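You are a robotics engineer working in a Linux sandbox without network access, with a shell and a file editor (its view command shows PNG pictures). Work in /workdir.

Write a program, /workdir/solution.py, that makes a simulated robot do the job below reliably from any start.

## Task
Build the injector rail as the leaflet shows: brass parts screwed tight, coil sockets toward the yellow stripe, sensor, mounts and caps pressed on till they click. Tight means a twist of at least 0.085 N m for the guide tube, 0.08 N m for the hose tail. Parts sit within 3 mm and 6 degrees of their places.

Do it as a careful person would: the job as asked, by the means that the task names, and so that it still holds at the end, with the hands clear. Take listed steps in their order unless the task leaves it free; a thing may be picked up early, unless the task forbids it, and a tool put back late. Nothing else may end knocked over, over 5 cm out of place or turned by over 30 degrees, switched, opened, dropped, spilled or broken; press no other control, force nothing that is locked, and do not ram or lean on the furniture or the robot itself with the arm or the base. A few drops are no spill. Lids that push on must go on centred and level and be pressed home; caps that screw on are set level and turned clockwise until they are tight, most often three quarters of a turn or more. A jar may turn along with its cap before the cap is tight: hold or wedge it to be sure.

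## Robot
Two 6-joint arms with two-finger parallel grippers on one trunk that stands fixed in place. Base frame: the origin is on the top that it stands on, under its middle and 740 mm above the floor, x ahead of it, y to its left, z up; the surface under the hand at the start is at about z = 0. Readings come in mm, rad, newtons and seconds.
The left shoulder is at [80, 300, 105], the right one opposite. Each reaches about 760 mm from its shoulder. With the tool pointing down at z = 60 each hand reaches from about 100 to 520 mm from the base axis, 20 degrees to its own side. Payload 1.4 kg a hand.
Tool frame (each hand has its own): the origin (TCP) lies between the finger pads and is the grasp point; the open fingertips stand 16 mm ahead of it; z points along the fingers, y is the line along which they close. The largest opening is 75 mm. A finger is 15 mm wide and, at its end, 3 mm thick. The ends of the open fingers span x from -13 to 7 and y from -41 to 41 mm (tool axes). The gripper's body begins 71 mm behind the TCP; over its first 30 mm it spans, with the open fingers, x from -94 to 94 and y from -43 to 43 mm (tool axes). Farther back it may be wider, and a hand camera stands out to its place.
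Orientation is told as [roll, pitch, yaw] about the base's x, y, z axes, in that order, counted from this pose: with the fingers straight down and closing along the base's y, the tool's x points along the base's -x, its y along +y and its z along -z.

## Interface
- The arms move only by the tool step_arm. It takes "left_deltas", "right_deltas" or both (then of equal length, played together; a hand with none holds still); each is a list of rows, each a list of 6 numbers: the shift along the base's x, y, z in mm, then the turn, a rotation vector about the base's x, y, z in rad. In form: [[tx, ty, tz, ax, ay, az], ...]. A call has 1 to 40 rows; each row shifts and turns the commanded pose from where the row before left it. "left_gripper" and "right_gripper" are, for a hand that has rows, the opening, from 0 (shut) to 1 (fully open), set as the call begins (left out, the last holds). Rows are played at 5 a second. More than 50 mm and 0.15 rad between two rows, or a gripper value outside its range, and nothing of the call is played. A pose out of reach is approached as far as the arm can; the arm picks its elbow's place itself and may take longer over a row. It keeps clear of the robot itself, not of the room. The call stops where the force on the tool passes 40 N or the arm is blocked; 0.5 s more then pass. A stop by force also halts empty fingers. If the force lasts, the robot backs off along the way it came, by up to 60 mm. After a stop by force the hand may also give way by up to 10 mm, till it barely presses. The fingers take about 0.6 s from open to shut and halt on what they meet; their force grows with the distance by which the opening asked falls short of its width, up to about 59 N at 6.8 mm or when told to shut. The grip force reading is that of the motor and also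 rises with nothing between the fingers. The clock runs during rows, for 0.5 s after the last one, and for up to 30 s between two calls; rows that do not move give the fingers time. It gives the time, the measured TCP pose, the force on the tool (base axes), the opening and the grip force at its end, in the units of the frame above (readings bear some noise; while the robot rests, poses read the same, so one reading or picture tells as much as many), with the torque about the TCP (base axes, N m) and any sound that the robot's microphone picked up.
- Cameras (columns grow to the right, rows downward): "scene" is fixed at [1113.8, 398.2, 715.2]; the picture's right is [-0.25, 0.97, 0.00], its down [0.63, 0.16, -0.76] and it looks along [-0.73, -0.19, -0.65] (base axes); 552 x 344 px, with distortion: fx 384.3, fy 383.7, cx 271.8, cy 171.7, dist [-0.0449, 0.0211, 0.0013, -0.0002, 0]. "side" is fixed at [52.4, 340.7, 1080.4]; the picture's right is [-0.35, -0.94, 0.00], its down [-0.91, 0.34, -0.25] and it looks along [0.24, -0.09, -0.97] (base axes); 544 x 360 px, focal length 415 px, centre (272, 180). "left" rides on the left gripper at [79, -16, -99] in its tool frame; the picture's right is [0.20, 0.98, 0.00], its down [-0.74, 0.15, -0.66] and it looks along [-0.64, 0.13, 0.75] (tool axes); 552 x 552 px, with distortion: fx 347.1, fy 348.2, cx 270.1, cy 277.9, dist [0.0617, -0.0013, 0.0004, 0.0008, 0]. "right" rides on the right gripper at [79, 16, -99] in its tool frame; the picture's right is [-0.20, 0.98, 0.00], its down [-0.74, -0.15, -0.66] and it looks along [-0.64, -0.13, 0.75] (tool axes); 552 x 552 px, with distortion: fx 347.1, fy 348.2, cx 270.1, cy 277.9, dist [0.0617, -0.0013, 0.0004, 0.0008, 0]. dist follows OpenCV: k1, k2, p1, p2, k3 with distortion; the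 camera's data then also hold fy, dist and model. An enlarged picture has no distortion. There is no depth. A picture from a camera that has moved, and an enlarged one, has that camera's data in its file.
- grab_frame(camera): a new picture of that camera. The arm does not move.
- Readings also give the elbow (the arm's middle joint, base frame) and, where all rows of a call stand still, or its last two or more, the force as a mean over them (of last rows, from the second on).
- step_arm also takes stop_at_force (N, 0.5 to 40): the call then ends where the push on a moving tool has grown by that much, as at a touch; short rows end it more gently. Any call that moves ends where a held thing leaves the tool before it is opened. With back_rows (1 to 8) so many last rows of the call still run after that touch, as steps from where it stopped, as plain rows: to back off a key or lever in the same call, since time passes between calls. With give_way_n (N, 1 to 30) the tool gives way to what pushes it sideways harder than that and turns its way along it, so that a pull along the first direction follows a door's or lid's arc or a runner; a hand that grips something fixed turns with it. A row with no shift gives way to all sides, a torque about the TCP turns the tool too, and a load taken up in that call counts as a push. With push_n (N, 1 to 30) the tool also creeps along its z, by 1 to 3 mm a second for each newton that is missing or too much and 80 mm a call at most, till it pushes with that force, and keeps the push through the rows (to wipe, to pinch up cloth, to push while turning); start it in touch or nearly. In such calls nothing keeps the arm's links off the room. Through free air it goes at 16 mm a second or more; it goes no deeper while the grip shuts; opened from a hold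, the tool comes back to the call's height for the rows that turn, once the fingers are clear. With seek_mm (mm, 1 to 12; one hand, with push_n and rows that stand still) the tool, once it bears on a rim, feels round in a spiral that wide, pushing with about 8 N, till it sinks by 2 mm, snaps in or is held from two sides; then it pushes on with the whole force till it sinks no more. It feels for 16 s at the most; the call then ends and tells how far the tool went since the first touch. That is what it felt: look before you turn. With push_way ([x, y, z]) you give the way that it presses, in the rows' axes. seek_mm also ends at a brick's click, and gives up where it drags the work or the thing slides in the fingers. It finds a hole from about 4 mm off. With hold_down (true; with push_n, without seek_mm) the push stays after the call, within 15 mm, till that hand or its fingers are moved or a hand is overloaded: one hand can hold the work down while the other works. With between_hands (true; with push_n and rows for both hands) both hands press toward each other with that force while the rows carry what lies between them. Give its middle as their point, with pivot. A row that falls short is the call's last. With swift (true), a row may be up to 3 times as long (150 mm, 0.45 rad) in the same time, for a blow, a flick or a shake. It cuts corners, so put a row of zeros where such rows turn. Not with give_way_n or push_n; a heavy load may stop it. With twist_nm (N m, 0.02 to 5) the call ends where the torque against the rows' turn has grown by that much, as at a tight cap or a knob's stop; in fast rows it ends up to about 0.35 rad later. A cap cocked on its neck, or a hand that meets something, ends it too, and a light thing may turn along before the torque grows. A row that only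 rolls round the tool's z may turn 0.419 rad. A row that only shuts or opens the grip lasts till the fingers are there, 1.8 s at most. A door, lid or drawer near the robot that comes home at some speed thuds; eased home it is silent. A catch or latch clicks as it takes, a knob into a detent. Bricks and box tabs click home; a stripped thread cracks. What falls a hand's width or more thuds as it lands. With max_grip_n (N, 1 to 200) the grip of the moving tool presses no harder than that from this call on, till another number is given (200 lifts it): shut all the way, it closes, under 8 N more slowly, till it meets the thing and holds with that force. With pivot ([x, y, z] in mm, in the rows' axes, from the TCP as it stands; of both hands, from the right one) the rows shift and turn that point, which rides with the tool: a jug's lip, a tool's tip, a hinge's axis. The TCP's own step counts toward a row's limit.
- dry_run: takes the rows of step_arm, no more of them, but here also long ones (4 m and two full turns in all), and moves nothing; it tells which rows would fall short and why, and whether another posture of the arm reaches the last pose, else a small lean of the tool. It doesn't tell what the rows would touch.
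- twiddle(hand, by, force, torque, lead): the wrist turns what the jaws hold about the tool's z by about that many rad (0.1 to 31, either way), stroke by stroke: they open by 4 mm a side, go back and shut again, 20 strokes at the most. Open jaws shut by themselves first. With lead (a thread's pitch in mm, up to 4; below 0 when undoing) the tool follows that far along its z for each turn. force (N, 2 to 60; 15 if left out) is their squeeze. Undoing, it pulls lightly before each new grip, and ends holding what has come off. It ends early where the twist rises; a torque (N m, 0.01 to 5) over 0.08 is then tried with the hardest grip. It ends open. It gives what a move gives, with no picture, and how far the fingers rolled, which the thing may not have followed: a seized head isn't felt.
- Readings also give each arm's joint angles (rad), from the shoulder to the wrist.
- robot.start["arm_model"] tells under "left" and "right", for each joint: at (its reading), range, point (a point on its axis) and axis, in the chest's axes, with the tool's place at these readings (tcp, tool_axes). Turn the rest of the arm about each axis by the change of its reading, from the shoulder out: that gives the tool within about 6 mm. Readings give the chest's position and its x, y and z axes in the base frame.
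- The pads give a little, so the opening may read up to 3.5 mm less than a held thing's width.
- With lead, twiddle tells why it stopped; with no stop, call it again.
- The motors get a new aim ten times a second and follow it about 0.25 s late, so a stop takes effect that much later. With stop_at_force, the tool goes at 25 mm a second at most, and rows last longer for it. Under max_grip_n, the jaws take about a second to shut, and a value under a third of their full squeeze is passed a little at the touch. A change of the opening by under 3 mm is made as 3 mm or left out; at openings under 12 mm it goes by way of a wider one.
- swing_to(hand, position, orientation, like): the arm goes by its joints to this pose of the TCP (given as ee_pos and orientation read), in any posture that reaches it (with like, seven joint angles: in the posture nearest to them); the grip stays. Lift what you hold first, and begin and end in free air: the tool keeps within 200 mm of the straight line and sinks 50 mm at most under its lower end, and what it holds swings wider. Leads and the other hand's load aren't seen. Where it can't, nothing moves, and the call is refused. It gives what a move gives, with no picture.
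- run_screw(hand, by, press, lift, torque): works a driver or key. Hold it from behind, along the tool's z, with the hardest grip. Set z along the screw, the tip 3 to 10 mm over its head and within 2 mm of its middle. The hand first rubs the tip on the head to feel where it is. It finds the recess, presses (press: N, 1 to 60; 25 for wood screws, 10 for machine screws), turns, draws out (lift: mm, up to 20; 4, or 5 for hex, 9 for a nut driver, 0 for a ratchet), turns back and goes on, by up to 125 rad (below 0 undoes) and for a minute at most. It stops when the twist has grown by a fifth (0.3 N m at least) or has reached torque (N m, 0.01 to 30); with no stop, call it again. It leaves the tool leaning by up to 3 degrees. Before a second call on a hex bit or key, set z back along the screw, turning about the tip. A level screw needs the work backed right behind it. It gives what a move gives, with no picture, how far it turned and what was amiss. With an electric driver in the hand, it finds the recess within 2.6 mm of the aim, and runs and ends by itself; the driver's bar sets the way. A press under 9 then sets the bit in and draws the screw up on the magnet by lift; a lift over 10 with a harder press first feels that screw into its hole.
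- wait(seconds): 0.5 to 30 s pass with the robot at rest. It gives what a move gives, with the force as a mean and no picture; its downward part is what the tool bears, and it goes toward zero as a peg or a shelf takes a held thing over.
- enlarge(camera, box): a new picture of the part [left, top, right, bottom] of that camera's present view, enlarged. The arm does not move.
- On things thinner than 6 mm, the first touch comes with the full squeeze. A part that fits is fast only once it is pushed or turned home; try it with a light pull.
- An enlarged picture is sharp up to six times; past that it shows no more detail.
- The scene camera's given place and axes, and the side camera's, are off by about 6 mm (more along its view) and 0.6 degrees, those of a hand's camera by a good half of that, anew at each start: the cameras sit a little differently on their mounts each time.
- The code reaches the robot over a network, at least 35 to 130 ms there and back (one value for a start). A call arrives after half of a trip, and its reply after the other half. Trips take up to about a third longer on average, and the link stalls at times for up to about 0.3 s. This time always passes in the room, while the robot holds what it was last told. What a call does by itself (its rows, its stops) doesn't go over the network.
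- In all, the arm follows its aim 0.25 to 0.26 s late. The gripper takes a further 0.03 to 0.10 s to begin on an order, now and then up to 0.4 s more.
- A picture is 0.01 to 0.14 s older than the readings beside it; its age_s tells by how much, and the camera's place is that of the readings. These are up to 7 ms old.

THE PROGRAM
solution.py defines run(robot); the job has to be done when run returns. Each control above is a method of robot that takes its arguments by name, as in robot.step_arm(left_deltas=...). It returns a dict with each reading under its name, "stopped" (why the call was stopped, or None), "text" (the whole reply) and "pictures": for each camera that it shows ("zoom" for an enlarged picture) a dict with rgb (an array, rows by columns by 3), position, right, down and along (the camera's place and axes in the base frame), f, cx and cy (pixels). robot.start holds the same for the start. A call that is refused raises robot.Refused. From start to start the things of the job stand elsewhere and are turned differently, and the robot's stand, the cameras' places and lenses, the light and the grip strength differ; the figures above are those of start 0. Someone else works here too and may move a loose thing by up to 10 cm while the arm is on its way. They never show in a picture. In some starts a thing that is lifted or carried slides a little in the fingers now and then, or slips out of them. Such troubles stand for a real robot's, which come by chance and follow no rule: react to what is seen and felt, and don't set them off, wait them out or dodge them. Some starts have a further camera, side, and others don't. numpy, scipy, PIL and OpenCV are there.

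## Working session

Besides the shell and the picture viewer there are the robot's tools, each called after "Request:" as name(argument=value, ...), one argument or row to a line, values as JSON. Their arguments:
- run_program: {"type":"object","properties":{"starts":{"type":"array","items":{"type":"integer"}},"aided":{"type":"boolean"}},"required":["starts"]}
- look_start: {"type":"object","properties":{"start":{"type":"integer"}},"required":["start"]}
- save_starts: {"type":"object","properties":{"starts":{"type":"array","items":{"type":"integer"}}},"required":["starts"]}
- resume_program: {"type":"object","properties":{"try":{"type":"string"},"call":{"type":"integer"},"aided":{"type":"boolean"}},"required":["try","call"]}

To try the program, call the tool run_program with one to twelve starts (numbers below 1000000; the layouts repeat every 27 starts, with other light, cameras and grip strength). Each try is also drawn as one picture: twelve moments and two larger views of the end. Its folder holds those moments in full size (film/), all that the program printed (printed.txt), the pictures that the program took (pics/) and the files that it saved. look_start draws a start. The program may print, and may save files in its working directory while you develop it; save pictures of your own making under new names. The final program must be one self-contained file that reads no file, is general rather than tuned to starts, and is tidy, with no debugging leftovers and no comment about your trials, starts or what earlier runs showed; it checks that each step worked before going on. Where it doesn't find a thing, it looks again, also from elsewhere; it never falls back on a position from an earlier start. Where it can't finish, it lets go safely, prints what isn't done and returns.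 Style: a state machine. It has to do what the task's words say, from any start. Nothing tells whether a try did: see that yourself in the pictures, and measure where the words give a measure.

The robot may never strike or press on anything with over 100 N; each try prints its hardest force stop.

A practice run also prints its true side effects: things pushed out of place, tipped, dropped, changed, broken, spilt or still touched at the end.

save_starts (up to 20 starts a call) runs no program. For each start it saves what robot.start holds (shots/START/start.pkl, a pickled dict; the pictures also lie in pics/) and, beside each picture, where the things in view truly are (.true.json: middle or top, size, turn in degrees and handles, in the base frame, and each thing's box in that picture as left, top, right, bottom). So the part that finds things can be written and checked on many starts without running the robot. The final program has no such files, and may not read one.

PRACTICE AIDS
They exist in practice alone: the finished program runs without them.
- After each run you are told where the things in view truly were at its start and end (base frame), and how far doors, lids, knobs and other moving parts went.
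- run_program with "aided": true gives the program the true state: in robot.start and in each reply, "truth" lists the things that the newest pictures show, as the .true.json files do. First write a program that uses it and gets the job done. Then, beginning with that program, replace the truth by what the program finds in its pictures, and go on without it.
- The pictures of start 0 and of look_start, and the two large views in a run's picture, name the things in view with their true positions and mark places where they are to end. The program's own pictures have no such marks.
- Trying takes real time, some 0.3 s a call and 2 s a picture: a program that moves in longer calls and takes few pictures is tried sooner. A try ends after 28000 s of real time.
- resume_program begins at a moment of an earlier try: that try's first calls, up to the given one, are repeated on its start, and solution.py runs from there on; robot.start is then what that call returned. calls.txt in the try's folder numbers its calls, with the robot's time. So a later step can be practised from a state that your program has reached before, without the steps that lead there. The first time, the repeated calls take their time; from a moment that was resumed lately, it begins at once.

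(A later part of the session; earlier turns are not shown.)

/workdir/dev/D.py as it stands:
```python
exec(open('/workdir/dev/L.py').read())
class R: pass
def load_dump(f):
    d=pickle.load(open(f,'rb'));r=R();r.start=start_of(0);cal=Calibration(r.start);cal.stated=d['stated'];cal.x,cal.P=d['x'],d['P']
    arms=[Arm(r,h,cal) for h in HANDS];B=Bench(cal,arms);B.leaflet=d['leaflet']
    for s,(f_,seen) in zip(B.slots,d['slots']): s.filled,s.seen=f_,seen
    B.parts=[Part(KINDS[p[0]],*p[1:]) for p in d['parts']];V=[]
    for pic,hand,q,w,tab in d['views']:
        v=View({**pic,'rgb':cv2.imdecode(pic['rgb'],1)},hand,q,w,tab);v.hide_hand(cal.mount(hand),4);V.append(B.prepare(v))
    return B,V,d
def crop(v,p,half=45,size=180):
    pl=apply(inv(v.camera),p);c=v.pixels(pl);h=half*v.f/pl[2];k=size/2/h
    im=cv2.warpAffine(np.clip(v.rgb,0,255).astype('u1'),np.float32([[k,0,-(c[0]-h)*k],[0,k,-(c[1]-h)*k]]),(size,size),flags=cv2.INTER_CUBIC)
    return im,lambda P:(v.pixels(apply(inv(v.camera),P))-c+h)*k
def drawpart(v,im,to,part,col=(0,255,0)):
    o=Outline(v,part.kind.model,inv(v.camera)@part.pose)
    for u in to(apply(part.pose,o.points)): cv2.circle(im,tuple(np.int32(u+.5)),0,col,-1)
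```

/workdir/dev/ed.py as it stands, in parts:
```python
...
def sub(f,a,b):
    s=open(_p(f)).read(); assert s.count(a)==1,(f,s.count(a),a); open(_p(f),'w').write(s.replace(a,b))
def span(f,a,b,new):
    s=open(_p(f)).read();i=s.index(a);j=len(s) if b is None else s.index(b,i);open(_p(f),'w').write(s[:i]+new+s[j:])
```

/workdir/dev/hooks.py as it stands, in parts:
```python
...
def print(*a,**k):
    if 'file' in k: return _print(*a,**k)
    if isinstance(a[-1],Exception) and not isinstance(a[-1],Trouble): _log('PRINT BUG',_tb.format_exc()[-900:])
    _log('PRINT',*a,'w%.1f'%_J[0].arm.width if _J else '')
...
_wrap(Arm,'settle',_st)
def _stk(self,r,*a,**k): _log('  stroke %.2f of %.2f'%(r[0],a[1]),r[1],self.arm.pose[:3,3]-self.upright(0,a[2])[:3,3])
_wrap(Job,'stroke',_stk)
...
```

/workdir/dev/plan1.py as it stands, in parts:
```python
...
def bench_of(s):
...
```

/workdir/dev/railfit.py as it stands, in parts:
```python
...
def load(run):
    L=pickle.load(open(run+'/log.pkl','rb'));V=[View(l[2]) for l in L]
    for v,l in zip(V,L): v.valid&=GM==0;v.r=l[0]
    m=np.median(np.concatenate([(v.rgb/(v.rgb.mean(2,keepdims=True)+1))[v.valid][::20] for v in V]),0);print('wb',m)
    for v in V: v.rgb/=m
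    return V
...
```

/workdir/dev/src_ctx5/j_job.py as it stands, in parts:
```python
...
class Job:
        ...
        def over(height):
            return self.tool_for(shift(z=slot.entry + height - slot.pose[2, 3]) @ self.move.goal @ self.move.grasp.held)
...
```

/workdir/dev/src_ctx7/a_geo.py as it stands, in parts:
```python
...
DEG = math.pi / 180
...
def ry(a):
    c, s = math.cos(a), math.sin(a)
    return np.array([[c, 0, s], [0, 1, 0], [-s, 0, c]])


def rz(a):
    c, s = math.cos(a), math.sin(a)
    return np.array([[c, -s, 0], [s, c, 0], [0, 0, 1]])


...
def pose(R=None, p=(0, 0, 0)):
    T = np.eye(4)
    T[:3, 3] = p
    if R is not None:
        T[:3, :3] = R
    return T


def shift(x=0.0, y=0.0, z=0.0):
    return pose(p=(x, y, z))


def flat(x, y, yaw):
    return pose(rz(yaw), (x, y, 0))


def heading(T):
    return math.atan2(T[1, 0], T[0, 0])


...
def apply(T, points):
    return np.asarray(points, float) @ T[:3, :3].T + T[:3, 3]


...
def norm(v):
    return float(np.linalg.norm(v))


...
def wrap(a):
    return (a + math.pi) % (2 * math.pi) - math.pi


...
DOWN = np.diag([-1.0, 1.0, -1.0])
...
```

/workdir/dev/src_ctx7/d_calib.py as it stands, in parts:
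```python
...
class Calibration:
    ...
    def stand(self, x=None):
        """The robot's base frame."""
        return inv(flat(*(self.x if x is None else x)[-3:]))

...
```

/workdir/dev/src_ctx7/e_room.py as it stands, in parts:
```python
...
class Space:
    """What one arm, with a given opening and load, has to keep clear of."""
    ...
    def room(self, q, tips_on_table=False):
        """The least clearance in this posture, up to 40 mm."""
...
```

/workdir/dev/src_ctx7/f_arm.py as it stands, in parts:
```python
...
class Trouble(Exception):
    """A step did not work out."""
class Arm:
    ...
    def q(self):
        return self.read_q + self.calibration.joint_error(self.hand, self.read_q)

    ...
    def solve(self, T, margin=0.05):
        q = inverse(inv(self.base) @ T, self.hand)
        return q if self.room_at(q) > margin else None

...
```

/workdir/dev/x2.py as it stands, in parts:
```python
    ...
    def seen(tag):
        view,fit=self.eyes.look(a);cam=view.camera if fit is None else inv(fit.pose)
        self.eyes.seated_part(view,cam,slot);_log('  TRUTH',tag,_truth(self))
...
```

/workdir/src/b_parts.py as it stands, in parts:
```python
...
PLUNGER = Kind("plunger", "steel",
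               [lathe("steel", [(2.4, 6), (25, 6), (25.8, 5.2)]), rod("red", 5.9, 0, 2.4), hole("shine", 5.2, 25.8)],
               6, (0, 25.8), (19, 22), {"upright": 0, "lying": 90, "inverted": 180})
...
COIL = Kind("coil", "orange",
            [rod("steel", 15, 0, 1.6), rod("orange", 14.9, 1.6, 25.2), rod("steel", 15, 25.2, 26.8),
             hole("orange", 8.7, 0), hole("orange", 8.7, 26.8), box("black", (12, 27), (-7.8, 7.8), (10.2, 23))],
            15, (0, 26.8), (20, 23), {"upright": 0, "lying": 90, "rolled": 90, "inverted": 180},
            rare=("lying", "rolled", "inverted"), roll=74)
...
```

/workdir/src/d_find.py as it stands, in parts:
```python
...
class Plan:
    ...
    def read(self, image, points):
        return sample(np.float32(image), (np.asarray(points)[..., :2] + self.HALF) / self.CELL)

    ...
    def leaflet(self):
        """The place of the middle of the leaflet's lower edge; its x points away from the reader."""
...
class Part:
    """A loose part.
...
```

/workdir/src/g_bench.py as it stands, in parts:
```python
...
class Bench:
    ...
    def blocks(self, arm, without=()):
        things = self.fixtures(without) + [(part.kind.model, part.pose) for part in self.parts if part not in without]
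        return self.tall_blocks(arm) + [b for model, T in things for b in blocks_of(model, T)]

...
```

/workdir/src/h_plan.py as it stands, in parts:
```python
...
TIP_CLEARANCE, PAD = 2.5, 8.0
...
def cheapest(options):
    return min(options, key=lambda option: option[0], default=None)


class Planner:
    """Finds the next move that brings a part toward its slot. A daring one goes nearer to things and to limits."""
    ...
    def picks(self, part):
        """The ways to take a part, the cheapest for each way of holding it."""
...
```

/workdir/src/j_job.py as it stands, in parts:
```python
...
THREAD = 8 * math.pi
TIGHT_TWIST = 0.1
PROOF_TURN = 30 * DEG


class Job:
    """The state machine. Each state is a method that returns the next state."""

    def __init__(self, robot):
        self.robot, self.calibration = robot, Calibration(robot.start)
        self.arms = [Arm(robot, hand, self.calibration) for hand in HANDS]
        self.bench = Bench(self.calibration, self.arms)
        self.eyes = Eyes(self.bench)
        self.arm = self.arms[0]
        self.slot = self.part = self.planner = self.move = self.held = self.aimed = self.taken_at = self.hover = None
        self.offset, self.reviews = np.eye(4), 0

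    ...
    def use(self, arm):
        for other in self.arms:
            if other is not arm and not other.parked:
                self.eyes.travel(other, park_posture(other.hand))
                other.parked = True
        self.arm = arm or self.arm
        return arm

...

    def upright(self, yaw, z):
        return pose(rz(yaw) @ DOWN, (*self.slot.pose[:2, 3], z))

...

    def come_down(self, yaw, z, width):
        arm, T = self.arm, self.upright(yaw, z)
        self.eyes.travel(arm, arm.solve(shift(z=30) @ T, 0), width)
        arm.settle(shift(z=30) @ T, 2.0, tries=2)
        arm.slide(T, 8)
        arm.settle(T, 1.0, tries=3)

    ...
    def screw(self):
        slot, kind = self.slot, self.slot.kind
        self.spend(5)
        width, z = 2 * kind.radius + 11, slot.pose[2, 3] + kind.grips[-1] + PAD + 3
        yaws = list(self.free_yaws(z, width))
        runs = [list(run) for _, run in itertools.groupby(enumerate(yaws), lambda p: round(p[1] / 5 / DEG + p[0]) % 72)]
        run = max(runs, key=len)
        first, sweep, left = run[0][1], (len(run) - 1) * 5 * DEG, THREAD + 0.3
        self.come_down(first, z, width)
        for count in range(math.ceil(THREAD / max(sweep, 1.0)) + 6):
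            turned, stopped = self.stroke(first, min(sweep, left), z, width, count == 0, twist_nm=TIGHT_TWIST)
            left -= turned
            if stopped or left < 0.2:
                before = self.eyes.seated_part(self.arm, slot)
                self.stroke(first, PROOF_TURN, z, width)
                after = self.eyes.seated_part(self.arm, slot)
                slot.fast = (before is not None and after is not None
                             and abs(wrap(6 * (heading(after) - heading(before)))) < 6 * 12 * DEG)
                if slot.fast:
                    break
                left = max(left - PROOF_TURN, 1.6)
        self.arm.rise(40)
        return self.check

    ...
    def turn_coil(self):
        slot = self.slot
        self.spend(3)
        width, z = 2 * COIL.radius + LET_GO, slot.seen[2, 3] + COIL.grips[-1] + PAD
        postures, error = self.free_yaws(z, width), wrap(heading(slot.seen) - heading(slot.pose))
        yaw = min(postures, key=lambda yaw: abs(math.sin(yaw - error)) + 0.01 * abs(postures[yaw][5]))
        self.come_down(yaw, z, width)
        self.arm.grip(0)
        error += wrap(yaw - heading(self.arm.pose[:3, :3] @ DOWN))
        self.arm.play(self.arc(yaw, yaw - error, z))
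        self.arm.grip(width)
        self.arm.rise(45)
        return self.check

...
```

```bash
cd /workdir && cat src/b_models.py | sed -n 1,96p; cat dev/ed.py
```

```text
# -------------------------------------------------------------------- models

class Model:
    """A rigid thing made of convex solids, each given as (paint, corner points)."""

    def __init__(self, solids, spacing=2.0):
        self.paints = np.array([paint for paint, _ in solids])
        self.corners = [np.array(points, float) for _, points in solids]
        self.points = np.concatenate(self.corners)
        self.centres = np.array([(p.min(0) + p.max(0)) / 2 for p in self.corners])
        self.radii = np.array([np.linalg.norm(p - c, axis=1).max() for p, c in zip(self.corners, self.centres)])
        planes, samples = [], []
        for k, points in enumerate(self.corners):
            hull = ConvexHull(points)
            planes.append(np.unique(hull.equations.round(5), axis=0))
            for face, others in enumerate(hull.neighbors):
                for j, other in enumerate(others):
                    one, two = hull.equations[face], hull.equations[other]
                    if other > face and one[:3] @ two[:3] < 0.9999:
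                        a, b = points[np.delete(hull.simplices[face], j)]
                        n = max(1, round(norm(b - a) / spacing))
                        rest = np.concatenate([(b - a) / norm(b - a), one, two, [k, norm(b - a) / n]])
                        samples += [np.concatenate([a + (b - a) * (i + 0.5) / n, rest]) for i in range(n)]
        most = max(map(len, planes))
        self.planes = np.array([np.concatenate([p, p[[0] * (most - len(p))]]) for p in planes])
        self.samples = np.array(samples)

    def outline(self, eye):
        """Points on the solids' outlines as seen from eye: place, tangent, outward way, solid, length."""
        s, eye = self.samples, np.append(eye, 1)
        s = s[(s[:, 6:10] @ eye > 0) != (s[:, 10:14] @ eye > 0)]
        return s[:, :3], s[:, 3:6], s[:, 6:9] + s[:, 10:13], s[:, 14].astype(int), s[:, 15]

    def hit(self, eye, rays):
        """For rays of unit length: the distance to the first solid met, and which that is."""
        to = self.centres - eye
        along = rays @ to.T
        ray, solid = np.nonzero((to * to).sum(1) - along ** 2 < self.radii ** 2)
        slope = np.einsum("nfk,nk->nf", self.planes[solid, :, :3], rays[ray])
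        t = -(self.planes @ np.append(eye, 1))[solid] / np.where(np.abs(slope) < 1e-9, 1e-9, slope)
        enter = np.where(slope <= -1e-9, t, -np.inf).max(1, initial=-np.inf)
        leave = np.where(slope > -1e-9, t, np.inf).min(1, initial=np.inf)
        met = (enter < leave) & (enter > 0)
        table = np.full(along.shape, np.inf)
        table[ray[met], solid[met]] = enter[met]
        return table.min(1), table.argmin(1)


def box(paint, x, y, z):
    return paint, list(itertools.product(x, y, z))


def lathe(paint, profile, x=0.0, y=0.0, sides=32):
    """A solid about an upright axis, from (height, radius) pairs."""
    around = np.arange(sides) * 2 * math.pi / sides
    return paint, [(x + r * math.cos(a), y + r * math.sin(a), z) for z, r in profile for a in around]


def rod(paint, r, z0, z1, x=0.0, y=0.0, sides=32):
    return lathe(paint, [(z0, r), (z1, r)], x, y, sides)


def hole(paint, r, z, x=0.0, y=0.0):
    return rod(paint, r, z - 0.05, z + 0.05, x, y)


SEAT_X, SEAT_YS, END_Y, PEG_X = 10.5, (-63.0, -21.0, 21.0, 63.0), 104.0, -30.0
RAIL = Model(
    [box("blue", (-49.3, 49.3), (-149.4, 149.4), (0, 12)),
     box("yellow", (-47.7, -35.5), (-85.1, 85.1), (11.9, 12.1)),
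     box("steel", (-9.2, 30.2), (-120.5, 120.5), (12, 36.8)),
     rod("steel", 8, 36.8, 44.8, SEAT_X, END_Y), hole("black", 4.3, 44.8, SEAT_X, END_Y),
     rod("steel", 10.3, 36.8, 49.6, SEAT_X, -END_Y), hole("black", 4.3, 49.6, SEAT_X, -END_Y)]
    + [box("steel", (-42.1, -9.2), (y - 12.5, y + 12.5), (12, 24.6)) for y in (-END_Y, END_Y)]
    + [rod("steel", 8.5, 36.8, 44.9, SEAT_X, y) for y in SEAT_YS]
    + [hole("black", 6.5, 44.9, SEAT_X, y) for y in SEAT_YS]
    + [rod("steel", 3, 24.6, 33.5, PEG_X, y, sides=12) for y in (-END_Y, END_Y)]
    + [box("unsure", (-1, 22), (s * 120.5, s * 137), (12, 29)) for s in (1, -1)]
    + [box("unsure", (-33, -9), (y - 4, y + 4), (18, 26)) for y in SEAT_YS], spacing=5.0)

RINGS = [(-40.0, -280.0 + 38.5 * i) for i in range(-2, 3)]
HOLDER = Model([box("unsure", (-55, -25), (-385, -175), (0, 4))] + [rod("unsure", 11, 4, 12, x, y, 12) for x, y in RINGS])
LEAFLET = Model([("unsure", [(x, y, z) for y in (-215, 215) for x, z in ((0, 0), (145, 262), (195, 0))])], spacing=500)

FINGER = [("black", [(x, y, z) for z, back, thick in part for x in (back, 4.8) for y in (0, thick)])
          for part in ([(16, -4.8, 2.5), (-12, -30, 6)], [(-12, -30, 6), (-49, -64, 20.5), (-57, -64, 20.5)])]
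FINGER += [box("black", (-88, -50), (0, 21), (-57, -42)), box("black", (-93, 5), (-30, 22), (-66, -54))]
PALM = [box("black", (-93, 5), (-48, 48), (-80, -57)), rod("black", 30, -170, -78, -44, sides=12)]


def hand_solids(width):
    """The corner points of the hand's solids in the tool frame."""
    fingers = [(np.array(p) + [0, width / 2, 0]) * [1, s, 1] for s in (1, -1) for _, p in FINGER]
    return fingers + [np.array(p, float) for _, p in PALM]


def _p(f): return f if '/' in f else '/workdir/src/'+f
def sub(f,a,b):
    s=open(_p(f)).read(); assert s.count(a)==1,(f,s.count(a),a); open(_p(f),'w').write(s.replace(a,b))
def span(f,a,b,new):
    s=open(_p(f)).read();i=s.index(a);j=len(s) if b is None else s.index(b,i);open(_p(f),'w').write(s[:i]+new+s[j:])
```

```bash
cd /workdir && grep -h -B3 "left the" runs/021_*/log.txt runs/019_*/log.txt | grep -E "left the|plan |PICK|ALIGN|SET_DOWN" | cut -c1-230 | head -40; cat dev/mock.py | head -80
```

```text
1350.4 PICK #744 
1359.8   #752 step_arm {} F [0.8 0.5 0.3] M [ 3.  1. -3.] w 0.0 tcp [427.7 674.1  70.8] | stopped in row 4 (left hand): the held thing left the tool; the commanded pose is now the measured one
1359.8 PRINT Trouble: the arm was stopped: stopped in row 4 (left hand): the held thing left the tool; the commanded pose is now the measured one w0.0
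 217.2 ALIGN #158 
 219.8   #159 step_arm {} F [-0.5 -0.7 -0.7] M [-1. -3.  2.] w 0.0 tcp [273.5 461.9 155.8] | stopped in row 6 (left hand): the held thing left the tool; the commanded pose is now the measured one
 219.8 PRINT Trouble: the arm was stopped: stopped in row 6 (left hand): the held thing left the tool; the commanded pose is now the measured one
1545.6   #872 step_arm {} F [-0.7 -0.2 -1. ] M [ 5. -3.  0.] w 0.0 tcp [326.9 527.3  63.3] | stopped in row 4 (left hand): the held thing left the tool; the commanded pose is now the measured one
1545.6 PRINT Trouble: the arm was stopped: stopped in row 4 (left hand): the held thing left the tool; the commanded pose is now the measured one
1614.0   #929 step_arm {} F [-0.3  0.9 -0.9] M [1. 1. 2.] w 0.0 tcp [254.9 596.2  61.1] | stopped in row 4 (left hand): the held thing left the tool; the commanded pose is now the measured one
1614.0 PRINT Trouble: the arm was stopped: stopped in row 4 (left hand): the held thing left the tool; the commanded pose is now the measured one
 207.4   #148 step_arm {} F [-0.4  0.2 -0.4] M [-1.  0. -3.] w 0.0 tcp [195.7 488.4  52.3] | stopped in row 4 (left hand): the held thing left the tool; the commanded pose is now the measured one
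 207.4 PRINT Trouble: the arm was stopped: stopped in row 4 (left hand): the held thing left the tool; the commanded pose is now the measured one
1458.4   #777 step_arm {} F [-0.3  0.  -1.8] M [ 0. -1.  0.] w 0.0 tcp [227.1 565.7  60.7] | stopped in row 4 (left hand): the held thing left the tool; the commanded pose is now the measured one
1458.4 PRINT Trouble: the arm was stopped: stopped in row 4 (left hand): the held thing left the tool; the commanded pose is now the measured one
1335.3 ALIGN #758 
1337.7   #759 step_arm {} F [ 0.2  0.4 -0.5] M [-3. -8.  2.] w 0.0 tcp [256.2  93.1 143.8] | stopped in row 5 (left hand): the held thing left the tool; the commanded pose is now the measured one
1337.7 PRINT Trouble: the arm was stopped: stopped in row 5 (left hand): the held thing left the tool; the commanded pose is now the measured one
1378.0 SET_DOWN #782 
1379.6   #783 step_arm {} F [ 2.1  1.1 -0.6] M [9. 7. 6.] w 0.0 tcp [130.4 549.2  66.9] | stopped in row 4 (left hand): the held thing left the tool; the commanded pose is now the measured one
1379.6 PRINT Trouble: the arm was stopped: stopped in row 4 (left hand): the held thing left the tool; the commanded pose is now the measured one
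 237.5   #175 step_arm {} F [0.2 0.9 0.6] M [-3.  3.  2.] w 0.0 tcp [244.8 457.5  62.4] | stopped in row 4 (left hand): the held thing left the tool; the commanded pose is now the measured one
 237.5 PRINT Trouble: the arm was stopped: stopped in row 4 (left hand): the held thing left the tool; the commanded pose is now the measured one
"""Kinematic smoke test of the job logic: perfect arms, vision replaced by the map."""
import sys;_args=sys.argv[1:];sys.argv=sys.argv[:1]
exec(open('/workdir/dev/plan1.py').read().split("if __name__")[0])
import traceback
class Mock:
    class Refused(Exception): pass
    def __init__(s,start): s.start=start;s.T={h:read_pose(start,h) for h in HANDS};s.w={h:75. for h in HANDS};s.t=0;s.n=0;s.job=None
    def reading(s,text='',stopped=None):
        r={'text':text,'stopped':stopped,'t':s.t}
        for h in HANDS:
            M=s.T[h][:3,:3]@DOWN
            r.update({h+'_ee_pos':s.T[h][:3,3].copy(),h+'_orientation':[math.atan2(M[2,1],M[2,2]),-math.asin(M[2,0]),math.atan2(M[1,0],M[0,0])],h+'_gripper_width':s.w[h],h+'_contact_force':np.zeros(3),h+'_gripper_force':20})
        return r
    def dry_run(s,**k): return {'text':''}
    def step_arm(s,**k):
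        s.n+=1;j=s.job;text=''
        for h in HANDS:
            rows=k.get(h+'_deltas')
            if rows is None: continue
            assert 1<=len(rows)<=40
            if h+'_gripper' in k:
                s.w[h]=75*k[h+'_gripper']
                if s.w[h]==0 and j.slot and s.state in('pick','screw','turn_coil'): s.w[h]=(grip_width(j.part.kind,j.held) if s.state=='pick' else 2*j.slot.kind.radius)-1
            for r in rows:
                assert norm(r[:3])<=50 and norm(r[3:])<=.15
                s.T[h]=pose(turn(r[3:])@s.T[h][:3,:3],s.T[h][:3,3]+r[:3]);s.t+=.2
                if joint_room(inverse(s.T[h],h))<-.02: print('   beyond limits',s.state,inverse(s.T[h],h))
            if 'push_n' in k and s.state=='insert': s.T[h][:3,3]+=np.array(k['push_way'])*(j.foot()[2]-j.slot.rest)
            if 'push_n' in k and s.state=='press': text='heard: snap'
        s.t+=.6
        return s.reading(text)
_det=Space.detour
def _d(self,a,b,*x):
    r=_det(self,a,b,*x);print('   detour',self.hand,a,b,r and len(r),'%.0f %.0f'%(self.room(a),self.room(b)));return r
Space.detour=_d
def mock(s,verbose=False):
    B,_=bench_of(s);r=Mock(start_of(0));j=r.job=Job(r)
    j.calibration.x,j.calibration.P=B.calibration.x,B.calibration.P;j.bench.leaflet=B.leaflet
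    need={k:sum(x.kind is k for x in B.slots) for k in KINDS}
    true=[p for k in KINDS for p in sorted([p for p in B.parts if p.kind is k],key=lambda p:-p.score)[:need[k]]];j.bench.parts=list(true)
    for a in j.arms: a.table=np.ones(3)*128
    E=j.eyes;E.look=lambda arm,o=():(None,None);E.loose_part=lambda arm,p:(p if p.score!=0.42 else j.bench.forget(p));E.held_part=lambda arm,k,h,v=None:h
    E.seated_part=lambda arm,slot:slot.pose@pose(rz(.1*(slot.kind is COIL and slot.effort<4)))
    forgot=[];f0=j.bench.forget
    def forget(p): f0(p);forgot[:]=[p]
    j.bench.forget=forget
    j.bench.update=lambda v:None;j.bench.prepare=lambda v:v
    def survey(arm):
        j.eyes.travel(arm,survey_posture(arm.hand,0.),0);return []
    E.survey=survey
    def calibrate(arm): arm.calibrated=True;return []
    E.calibrate=calibrate
    def start():
        for arm in j.arms: arm.follow([arm.q,np.array([arm.q[0],-0.1,1.45,1.45,0,0])],0)
        j.arms[1].follow([j.arms[1].q,park_posture('right')]);j.arms[1].parked=True;j.arms[0].calibrated=j.arms[0].awake=True;return j.choose_slot
    state=start;t0=time.time();hist=[]
    while state:
        r.state=state.__name__;hist.append(r.state)
        if verbose: print(r.state,j.slot and j.slot.kind.name)
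        try: state=state()
        except Trouble as e: print('  ',s,r.state,j.slot and j.slot.kind.name,'Trouble:',e,j.part and (j.part.stance,j.part.centre));state=j.put_back
    print(s,''.join('.#'[x.done] for x in j.bench.slots),'robot %ds calls %d picks %d cpu %ds'%(r.t,r.n,hist.count('pick'),time.time()-t0),'right' if j.arms[1].calibrated else '',flush=True)
for s in _args: mock(int(s))
```

```bash
cd /workdir && cp -r src dev/src_ctx8a && cat > /tmp/e.py <<'EOF'
exec(open('dev/ed.py').read())
span('j_job.py','    def upright(self, yaw, z):','    def come_down','''    def over(self, yaw, z):
        """The pose of a tool that stands over the slot at some height, and then leans about its fingers."""
        return pose(rz(yaw), (*self.slot.pose[:2, 3], z)) @ self.slant

    def postures_over(self, arm, z, width):
        """The yaws at which a tool can stand over the slot, as {yaw: posture}, clockwise in order."""
        space = Space(arm, self.bench.blocks(arm, [self.slot]), width)
        postures = {yaw: arm.solve(self.over(yaw, z), 0.1) for yaw in np.arange(0, 360, 5) * DEG}
        free = [(yaw, q) for yaw, q in postures.items() if q is not None and space.room(q) > 0.5
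                and arm.solve(self.over(yaw, z + 30), 0.02) is not None]
        return dict(sorted(free, key=lambda pair: -pair[1][5]))

    def free_yaws(self, z, width, merit=bool):
        """Chooses the arm for the part in the slot, and the least lean whose yaws merit a 1. Gives the postures."""
        options, reach = [], shift(z=-PAD if width else -16)
        arms = sorted((arm for arm in self.arms if arm.calibrated), key=lambda arm: arm is not self.arm)
        for lean, arm in itertools.product(LEANS, arms):
            self.slant = reach @ pose(ry(-lean) @ DOWN) @ reach
            postures = self.postures_over(arm, z, width)
            if postures:
                options.append((-merit(list(postures)), arm, self.slant, postures))
                if options[-1][0] <= -1:
                    break
        if not options:
            raise Trouble("no room over the " + self.slot.kind.name)
        _, arm, self.slant, postures = cheapest(options)
        self.use(arm)
        return postures

''')
s=open('src/j_job.py').read().replace('self.upright(','self.over(');open('src/j_job.py','w').write(s)
sub('j_job.py','''        yaws = list(self.free_yaws(z, width))
        runs = [list(run) for _, run in itertools.groupby(enumerate(yaws), lambda p: round(p[1] / 5 / DEG + p[0]) % 72)]
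        run = max(runs, key=len)
        first, sweep, left = run[0][1], (len(run) - 1) * 5 * DEG, THREAD + 0.3
''','''        first, sweep = widest_sweep(list(self.free_yaws(z, width, lambda yaws: widest_sweep(yaws)[1] / 1.2)))
        left = THREAD + 0.3
''')
sub('j_job.py','''PROOF_TURN = 30 * DEG

''','''PROOF_TURN = 30 * DEG
LEANS = np.array([0, 10, 20, 28, 36]) * DEG


def widest_sweep(yaws):
    """The first yaw and the span of the longest unbroken run in some yaws that go clockwise in steps of 5 degrees."""
    runs = itertools.groupby(enumerate(yaws), lambda pair: round(pair[1] / 5 / DEG + pair[0]) % 72)
    run = max((list(run) for _, run in runs), key=len)
    return run[0][1], (len(run) - 1) * 5 * DEG

''')
sub('j_job.py','''        postures, error = self.free_yaws(z, width), wrap(heading(slot.seen) - heading(slot.pose))
''','''        error = wrap(heading(slot.seen) - heading(slot.pose))
        postures = self.free_yaws(z, width, lambda yaws: np.abs(np.cos(np.array(yaws) - error)).max() + 0.1)
''')
sub('j_job.py','self.offset, self.reviews = np.eye(4), 0','self.offset, self.slant, self.reviews = np.eye(4), pose(DOWN), 0')
sub('dev/hooks.py','self.upright(0,a[2])','self.over(a[0],a[2])')
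EOF
python /tmp/e.py; grep -h "stroke" runs/021_*/log.txt | awk '{print $5}' | sort -n | uniq -c | sort -k1nr | head -8
cat >> dev/mock.py <<'EOF'
EOF
sed -i 's/^for s in _args: mock(int(s))/_fy=Job.free_yaws\ndef _f(self,z,w,*a):\n    r=_fy(self,z,w,*a);lean=math.acos(-self.slant[2,2])\/DEG\n    if lean>1: print("   lean",self.slot.kind.name,self.slot.pose[1,3],self.arm.hand,round(lean),len(r),"sweep %.1f"%widest_sweep(list(r))[1])\n    return r\nJob.free_yaws=_f\nfor s in _args: mock(int(s))/' dev/mock.py; cat dev/plan1.py | head -30; ls shots/3 shots/3/pics; OMP_NUM_THREADS=1 timeout 200 python dev/mock.py 3 2>&1 | cut -c1-200 | uniq | head -50
```

```text
    270 4.10
     61 0.52
     48 4.01
     36 4.19
     15 0.88
     12 0.87
      9 0.89
      5 1.39
exec(open('/workdir/dev/L.py').read())
class R: pass
def bench_of(s):
    r=R();r.start=start_of(0);cal=Calibration(r.start);arms=[Arm(r,h,cal) for h in HANDS];B=Bench(cal,arms)
    for a in arms:
        T=forward(np.array([.5*SIDE[a.hand],-.6,1.9,1.45,0,0]),a.hand);M=T[:3,:3]@DOWN
        a.reading={a.hand+'_ee_pos':T[:3,3],a.hand+'_orientation':[math.atan2(M[2,1],M[2,2]),-math.asin(M[2,0]),math.atan2(M[1,0],M[0,0])]}
    D=pickle.load(open('/workdir/dev/benches.pkl','rb'))
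    if s in D:
        d=D[s];cal.x,cal.P,B.leaflet=d['x'],d['P'],d['leaflet'];B.parts=[Part(KINDS[p[0]],*p[1:]) for p in d['parts']];return B,arms
    cal.x,cal.P,B.leaflet,parts=pickle.load(open(f'/workdir/dev/maps/{s}.pkl','rb'));B.parts=[Part(KINDS[k],st,p,sc) for k,st,p,sc in parts]
    return B,arms
if __name__=='__main__':
  for s in map(int,sys.argv[1:]):
    B,arms=bench_of(s);out=[];t00=time.time();n=[sum(p.kind is k for p in B.parts) for k in KINDS]
    need={k:sum(x.kind is k for x in B.slots) for k in KINDS}
    B.parts=[p for k in KINDS for p in sorted([p for p in B.parts if p.kind is k],key=lambda p:-p.score)[:need[k]]]
    for slot in B.slots:
        C=[p for p in B.parts if p.kind is slot.kind]
        if not C: out.append('none');slot.filled=True;continue
        part=C[0];t0=time.time();tx=''
        for _ in range(5):
            m=Planner(B,arms[:1],part,slot,False).next_move() or Planner(B,arms,part,slot,False).next_move() or Planner(B,arms[:1],part,slot,True).next_move() or Planner(B,arms,part,slot,True).next_move()
            B.forget(part)
            if not m: tx+='FAIL(r%d)'%min(norm((part.centre-a.shoulder)[:2]) for a in arms);break
            tx+=m.arm.hand[0]+('%d'%m.cost)+'*'*(m.grasp.way is not UP)
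            if m.into: break
            part=m.result;B.parts.append(part);tx+=part.stance[0].upper()
        slot.filled=True;out.append(slot.kind.name[:2]+':'+tx+('[%ds]'%(time.time()-t0) if time.time()-t0>6 else ''))
    import re
shots/3:
pics
start.pkl

shots/3/pics:
000_left.json
000_left.png
000_left.true.json
000_right.json
000_right.png
000_right.true.json
000_scene.json
000_scene.png
000_scene.true.json
000_side.json
000_side.png
000_side.true.json
   3 plan plunger Trouble: no way to take the plunger ('upright', array([  40.78, -341.9 ,   12.93]))
   3 search plunger Trouble: too many attempts at the plunger None
   lean guide tube -63.0 right 28 24 sweep 2.0
   lean guide tube -21.0 right 20 26 sweep 2.2
   lean guide tube 21.0 right 10 28 sweep 2.4
   lean mount -104.0 right 20 11 sweep 0.9
   lean sensor -104.0 right 28 10 sweep 0.8
   lean coil -63.0 right 28 24 sweep 2.0
   lean coil -21.0 right 20 26 sweep 2.2
   lean cap -63.0 left 28 5 sweep 0.3
   lean cap -21.0 right 20 18 sweep 1.5
   lean cap 21.0 right 20 26 sweep 2.2
Not done: the plunger at +63 mm along the rail
Not done: the guide tube at +63 mm along the rail
Not done: the coil at +63 mm along the rail
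Not done: the cap at +63 mm along the rail
3 ###.###.#######.###. robot 1935s calls 824 picks 31 cpu 143s right
```

```bash
cd /workdir && cat > /tmp/t3.py <<'EOF'
import sys;_a=sys.argv[1:];sys.argv=sys.argv[:1]
exec(open('/workdir/dev/plan1.py').read().split("if __name__")[0])
import json,glob
for s in map(int,_a):
    B,arms=bench_of(s);seen={}
    for f in glob.glob(f'shots/{s}/pics/*.true.json'):
        J=json.load(open(f));J=J if isinstance(J,list) else J.get('things',J)
        for t in J: seen[(t['name'],tuple(t['centre']))]=t
    print('start',s,'shoulders',[a.shoulder for a in arms],'leaflet',B.leaflet[:2,3],heading(B.leaflet)/DEG)
    for (n,c),t in sorted(seen.items()):
        p=apply(B.calibration.stand(),c);m=min(B.parts,key=lambda q:norm((q.centre-p)[:2]))
        r=[round(norm((p-a.shoulder)[:2])) for a in arms]
        if min(r)>450 or norm((m.centre-p)[:2])>15: print('  ',n[:22],p,r,{k:t[k] for k in ('yaw','tilt') if k in t},'->',m.kind.name,m.stance,'%.0f %.2f'%(norm((m.centre-p)[:2]),m.score))
    print([(p.kind.name[:3],p.stance[0],int(p.centre[0]),int(p.centre[1]),round(p.score,2)) for p in B.parts if p.kind is PLUNGER])
EOF
OMP_NUM_THREADS=1 python /tmp/t3.py 3 4 | cut -c1-260
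```

```text
start 3 shoulders [array([282.28, 402.03, 105.1 ]), array([-313.07,  330.61,  105.  ])] leaflet [304.  48.] -16.0
   coil cap [ 205.67 -238.46    8.  ] [645, 770] {'yaw': 66.0, 'tilt': 0} -> cap upright 5 0.71
   coil cap [  20.26 -287.98    8.  ] [738, 703] {'yaw': 1.0, 'tilt': 0} -> cap upright 3 0.69
   plunger [-90.9  -75.75  13.  ] [606, 463] {'yaw': 68.0, 'tilt': 0} -> plunger upright 3 0.52
   plunger [-175.23 -153.38   13.  ] [720, 503] {'yaw': -95.0, 'tilt': 0} -> plunger upright 4 0.52
   plunger [  30.81 -342.11   13.  ] [785, 756] {'yaw': -108.0, 'tilt': 0} -> plunger upright 10 0.43
[('plu', 'u', 123, 32, np.float64(0.37)), ('plu', 'u', -125, 107, np.float64(0.47)), ('plu', 'u', -88, -74, np.float64(0.52)), ('plu', 'u', -27, -353, np.float64(0.33)), ('plu', 'l', 383, -445, np.float64(0.33)), ('plu', 'u', 40, -341, np.float64(0.43)), ('plu
start 4 shoulders [array([-265.24, -119.51,  103.43]), array([-270.92, -719.23,  105.  ])] leaflet [220.  16.] 4.0
   guide tube [-61.61 308.53  10.  ] [474, 1049] {'yaw': 106.0, 'tilt': 97} -> guide tube lying 4 0.87
   guide tube [ 28.   363.55  10.  ] [565, 1123] {'yaw': -53.0, 'tilt': 97} -> guide tube lying 3 0.81
   injector coil [ 73.41 219.04  14.  ] [479, 999] {'yaw': -122.0, 'tilt': 0} -> coil upright 10 0.56
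   injector coil [117.16 286.56  14.  ] [558, 1078] {'yaw': -54.0, 'tilt': 0} -> coil upright 11 0.60
   injector coil [159.69 153.09  14.  ] [505, 973] {'yaw': 161.0, 'tilt': 0} -> coil upright 5 0.75
   injector coil [314.08 278.4   14.  ] [703, 1156] {'yaw': 34.0, 'tilt': 0} -> coil upright 10 0.61
[('plu', 'u', -53, 290, np.float64(0.34)), ('plu', 'l', 157, 27, np.float64(0.35)), ('plu', 'u', -83, -486, np.float64(0.37)), ('plu', 'u', 89, -11, np.float64(0.53)), ('plu', 'u', 67, -209, np.float64(0.51)), ('plu', 'u', -84, 19, np.float64(0.45)), ('plu', '
```

```bash
cd /workdir && cat > /tmp/t4.py <<'EOF'
import sys;_a=sys.argv[1:];sys.argv=sys.argv[:1]
exec(open('/workdir/dev/plan1.py').read().split("if __name__")[0])
for s,kind,xy,yaw in [(3,PLUNGER,(31,-342),0),(3,PLUNGER,(24,-329),0),(3,PLUNGER,(17,-315),0),(4,COIL,(314,278),0),(4,COIL,(314,278),90),(4,COIL,(314,278),45),(4,COIL,(314,278),-45)][int(_a[0])::2]:
    B,arms=bench_of(s);p=Part(kind,'upright',flat(*xy,yaw*DEG));B.parts=[q for q in B.parts if norm((q.centre-p.centre)[:2])>45 and q.score>.45]+[p]
    slot=[x for x in B.slots if x.kind is kind][3];t0=time.time()
    P=Planner(B,arms,p,slot,True);k=P.picks(p)
    print(s,kind.name,xy,yaw,[round(norm((p.centre-a.shoulder)[:2])) for a in arms],len(k),k and (k[0].arm.hand,k[0].cost,k[0].tilt/DEG),'%.0fs'%(time.time()-t0),'stand yaw',heading(B.calibration.stand())/DEG)
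    if s==4:
        B.leaflet=B.leaflet@shift(0,-400);k=Planner(B,arms,p,slot,True).picks(p);print('   no leaflet',len(k),k and (k[0].cost,k[0].tilt/DEG))
EOF
(OMP_NUM_THREADS=1 timeout 100 python /tmp/t4.py 0 & OMP_NUM_THREADS=1 timeout 100 python /tmp/t4.py 1; wait) | cut -c1-200; python - <<'EOF'
import json,glob
for f in glob.glob('/workdir/shots/4/pics/*scene.true.json'):
    J=json.load(open(f));J=J if isinstance(J,list) else J.get('things',J)
    print([t for t in J if 'leaf' in t['name'] or 'rail' in t['name']])
EOF
```

```text
3 plunger (24, -329) 0 [775, 741] 18 ('right', np.float64(62.5248328004741), 52.20614509052579) 5s stand yaw -83.1346153079269
4 coil (314, 278) 0 [703, 1156] 0 [] 3s stand yaw -0.6297231264149964
   no leaflet 57 (np.float64(18.72968955818532), 55.758195672159275)
4 coil (314, 278) 45 [703, 1156] 0 [] 3s stand yaw -0.6297231264149964
   no leaflet 49 (np.float64(18.080395123614004), 54.301125118553685)
3 plunger (31, -342) 0 [785, 756] 0 [] 3s stand yaw -83.1346153079269
3 plunger (17, -315) 0 [765, 725] 14 ('right', np.float64(45.94243357569257), 51.56264424503255) 5s stand yaw -83.1346153079269
4 coil (314, 278) 90 [703, 1156] 0 [] 3s stand yaw -0.6297231264149964
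   no leaflet 34 (np.float64(18.619209927724455), 55.356708283832674)
4 coil (314, 278) -45 [703, 1156] 0 [] 3s stand yaw -0.6297231264149964
   no leaflet 26 (np.float64(17.446881451515644), 55.67466976111115)
[]
```

```bash
cd /workdir && python -c "
import cv2,os
a=cv2.imread('shots/4/pics/000_scene.png');print(os.listdir('shots/4/pics'))
L=[cv2.resize(a,None,fx=2,fy=2,interpolation=cv2.INTER_CUBIC)]
cv2.imwrite('/tmp/a.png',L[0])"; cat dev/leaf2.py | head -30; python - <<'EOF'
import pickle,glob,numpy as np
for f in sorted(glob.glob('/workdir/runs/021_*/d_*update1[0-9].pkl'))[:14]:
    d=pickle.load(open(f,'rb'));L=d['leaflet'];print(f[14:26],None if L is None else (L[:2,3].round(),np.degrees(np.arctan2(L[1,0],L[0,0])).round()),end='; ')
EOF
```

```text
['000_scene.png', '000_left.json', '000_left.png', '000_side.true.json', '000_scene.json', '000_scene.true.json', '000_right.true.json', '000_right.png', '000_left.true.json', '000_side.json', '000_right.json', '000_side.png']
exec(open('/workdir/dev/D.py').read())
ims=[]
for f in sorted(sum([glob.glob('runs/%s_start*/d_00*_update1[0-9].pkl'%r) for r in sys.argv[1:]],[])):
    B,V,d=load_dump(f);old=B.leaflet;B.leaflet=None
    P=Plan([B.prepare(v) for v in V]);s=f.split('/')[1][9:];bp=P.best_place;RR=[]
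    P.best_place=lambda *a:(RR.append(bp(*a)),RR[-1])[1]
    L=P.leaflet()
    print(s,None if L is None else (int(L[0,3]),int(L[1,3]),round(heading(L)/DEG)),'%.2f'%RR[0][0],end='; ')
    m=np.uint8(np.clip((P.maps['paper']+.6)*170,0,255));m=cv2.cvtColor(m,cv2.COLOR_GRAY2RGB)
    if L is not None: a,b=np.int32((apply(L,[(0,-215,0),(0,215,0)])[:,:2]+540)/2);cv2.line(m,tuple(a),tuple(b),(255,0,0),1)
    ims.append(label(m[100:440,345:460],s))
sheet(ims,12)
021_start15/ (array([232., -48.]), np.float64(4.0)); 021_start16/ (array([240., -56.]), np.float64(-2.0)); 021_start17/ (array([232.,  72.]), np.float64(2.0)); 021_start17/ (array([232.,  72.]), np.float64(2.0)); 021_start18/ (array([236., -64.]), np.float64(0.0)); 021_start19/ (array([240.,   0.]), np.float64(6.0)); 021_start20/ (array([296.,  88.]), np.float64(0.0)); 021_start21/ (array([260., -80.]), np.float64(14.0)); 021_start22/ (array([244.,  96.]), np.float64(-2.0)); 021_start23/ (array([228.,  -8.]), np.float64(2.0)); 021_start24/ (array([240., -32.]), np.float64(6.0)); 021_start25/ (array([232., -64.]), np.float64(-4.0)); 021_start25/ (array([232., -64.]), np.float64(-4.0)); 021_start26/ (array([252., -48.]), np.float64(-4.0)); 
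```

View /tmp/a.png

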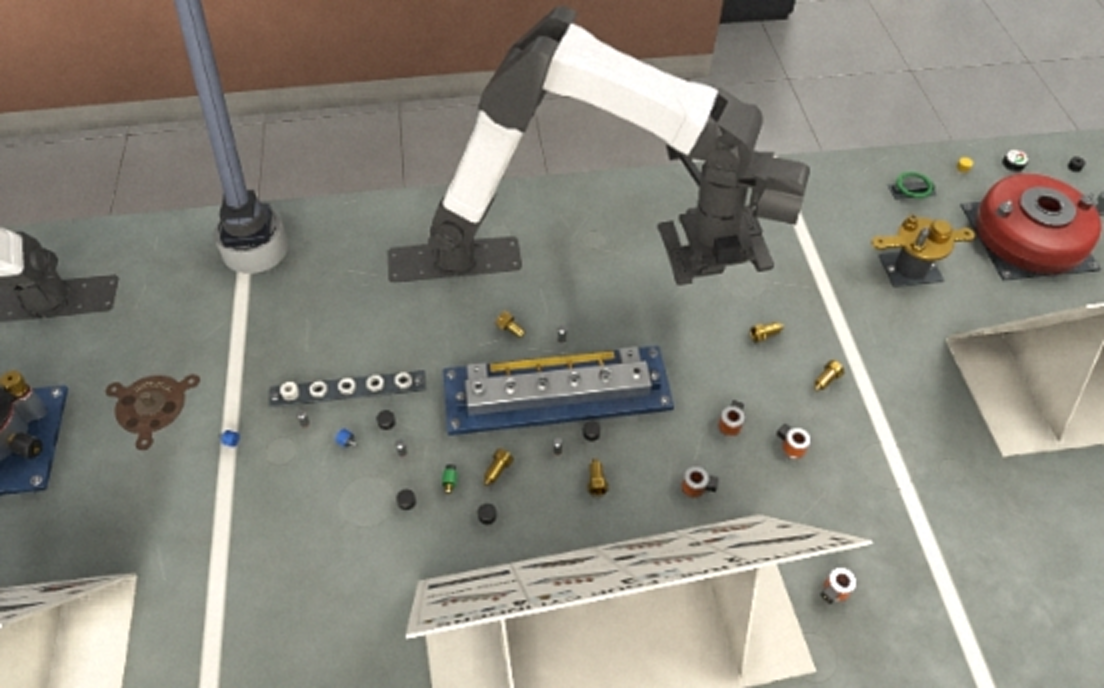

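```bash
cd /workdir && for f in runs/021_*/log.txt runs/019_*/log.txt runs/01[5-8]_*/log.txt; do awk -v f=$f '/  plan /{last=$0; if(w){print "     then:" substr($0,1,90); w=0}} /PRINT Trouble: the arm was stopped.*left the|PRINT Trouble: the .* is not held/{print f, $1, substr(last,8,70); w=1}' $f; done | cut -c6-150
```

```text
021_start20/log.txt 237.4   plan guide tube lying [-67.4  44.4   9.8] score 0.94 left cost 44.3 
then: 242.9   plan guide tube lying [ 34.2 165.3   9.7] score 0.86 None
021_start20/log.txt 1036.8   plan hose tail lying [  74.9 -298.2   10.6] score 0.64 left daring c
then:1051.0   plan hose tail lying [  71.7 -299.     9. ] score 0.63 left cost 19.7 tilt -56 op
021_start20/log.txt 1359.8   plan coil upright [108.2 288.   11. ] score 0.70 left cost 15.9 tilt
then:1364.5   plan coil upright [-50.3 431.3  12. ] score 0.85 left cost 15.9 tilt 30 open 48 -
021_start21/log.txt 1501.0   plan coil upright [-185.8   68.4   11.6] score 0.76 left daring cost
then:1509.8   plan coil upright [206.7 253.2  10.5] score 0.78 left cost 6.6 tilt 20 open 48 ->
021_start21/log.txt 1559.8   plan coil upright [-186.2   67.7   11.8] score 0.73 left daring cost
then:1595.0   plan coil upright [-181.2   61.6   13.1] score 0.81 None
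021_start21/log.txt 1613.7   plan coil upright [-181.2   61.6   13.1] score 0.81 left daring cost
then:1618.6   plan coil upright [-182.7   67.3   11.2] score 0.76 None
021_start21/log.txt 1633.9   plan coil upright [-182.7   67.3   11.2] score 0.76 left daring cost
then:1641.8   plan coil upright [-180.6   66.7   12.7] score 0.70 None
021_start21/log.txt 1661.6   plan coil upright [-180.6   66.7   12.7] score 0.70 left daring cost
then:1666.6   plan coil upright [-182.7   66.1   11.1] score 0.79 None
021_start21/log.txt 1681.8   plan coil upright [-182.7   66.1   11.1] score 0.79 left daring cost
then:1713.6   plan coil upright [-182.9   66.3   11.5] score 0.74 None
021_start21/log.txt 1726.5   plan coil upright [-182.9   66.3   11.5] score 0.74 left daring cost
then:1732.4   plan cap upright [-162.  -118.3    6.6] score 0.91 left cost 2.1 tilt -0 open 41 
021_start23/log.txt 588.5   plan guide tube lying [  8.9 232.7   9.4] score 0.93 left cost 22.8 
then: 594.3   plan guide tube lying [215.4 383.7   9.8] score 0.94 left cost 35.2 tilt 145 open
021_start25/log.txt 920.7   plan guide tube lying [351.  223.1  12.3] score 0.82 left cost 35.3 
then: 927.6   plan guide tube lying [355.3 226.   13.8] score 0.88 left cost 27.5 tilt 141 open
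021_start25/log.txt 1666.6   plan coil upright [-73.8  74.8  10. ] score 0.83 left daring cost 11
then:1672.6   plan coil upright [117.3  73.1  11.3] score 0.72 left cost 2.7 tilt 10 open 48 ->
021_start25/log.txt 1785.2   plan coil upright [-72.5  73.3  10.8] score 0.74 left daring cost 19
then:1791.1   plan coil upright [-73.3  71.5  11.6] score 0.72 None
021_start26/log.txt 183.2   plan guide tube lying [-73.5 -69.4   9. ] score 0.88 left cost 24.6 
then: 189.0   plan guide tube lying [169.1  23.2   7.2] score 0.85 left cost 21.3 tilt -97 open
021_start26/log.txt 609.8   plan guide tube lying [-111.6  222.1    9.7] score 0.81 left cost 20
then: 617.0   plan guide tube lying [-73.6 -69.3   8.5] score 0.88 left cost 29.3 tilt 107 open
019_start10/log.txt 219.8   plan guide tube upright [-120.  200.   24.] score 1.00 left cost 2.8
then: 224.8   plan guide tube lying [ 74.3 294.7  10.3] score 0.86 left cost 25.3 tilt -112 ope
019_start10/log.txt 1545.6   plan coil upright [  4.1 169.3  13.4] score 0.59 left cost 8.5 tilt 
then:1550.8   plan coil upright [166.8 -21.7  13.4] score 0.65 left cost 4.5 tilt 10 open 48 ->
019_start10/log.txt 1614.0   plan coil upright [-80.  240.   13.4] score 1.00 left cost 4.1 tilt 
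then:1621.3   plan coil upright [-106.9  270.7   13.4] score 0.58 left cost 4.1 tilt -0 open 48
019_start12/log.txt 207.4   plan guide tube lying [-140.   120.    10.3] score 1.00 left cost 17
then: 213.0   plan guide tube lying [-141.4  118.9   10.3] score 0.84 left cost 19.9 tilt -54 o
019_start12/log.txt 1458.4   plan coil upright [-120.   200.    13.4] score 1.00 left cost 1.6 ti
then:1466.5   plan coil upright [ 11.3 332.7  13.4] score 0.67 left cost 4.0 tilt 20 open 48 ->
019_start5/log.txt 1337.7   plan hose tail upright [-140. -360.   20.] score 1.00 left cost 0.7 
then:1343.3   plan hose tail lying [-168.   166.5    9.8] score 0.71 left cost 16.1 tilt -60 op
019_start5/log.txt 1379.6   plan hose tail lying [-165.3  163.5    9.8] score 0.75 left cost 16.
then:1540.4   plan coil upright [184.2 373.1  13.4] score 0.73 None
019_start7/log.txt 237.5   plan guide tube lying [-100.   280.    10.3] score 1.00 left cost 15
then: 242.4   plan guide tube lying [-108.9  259.4   10.3] score 0.82 left cost 16.8 tilt 67 op
015_start7/log.txt 609.6   plan hose tail lying [-203.4 -247.3    9.8] score 0.92 left cost 22.
then: 651.7   plan hose tail lying [ -75.4 -144.6    9.8] score 0.83 left cost 26.3 tilt 104 sk
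```

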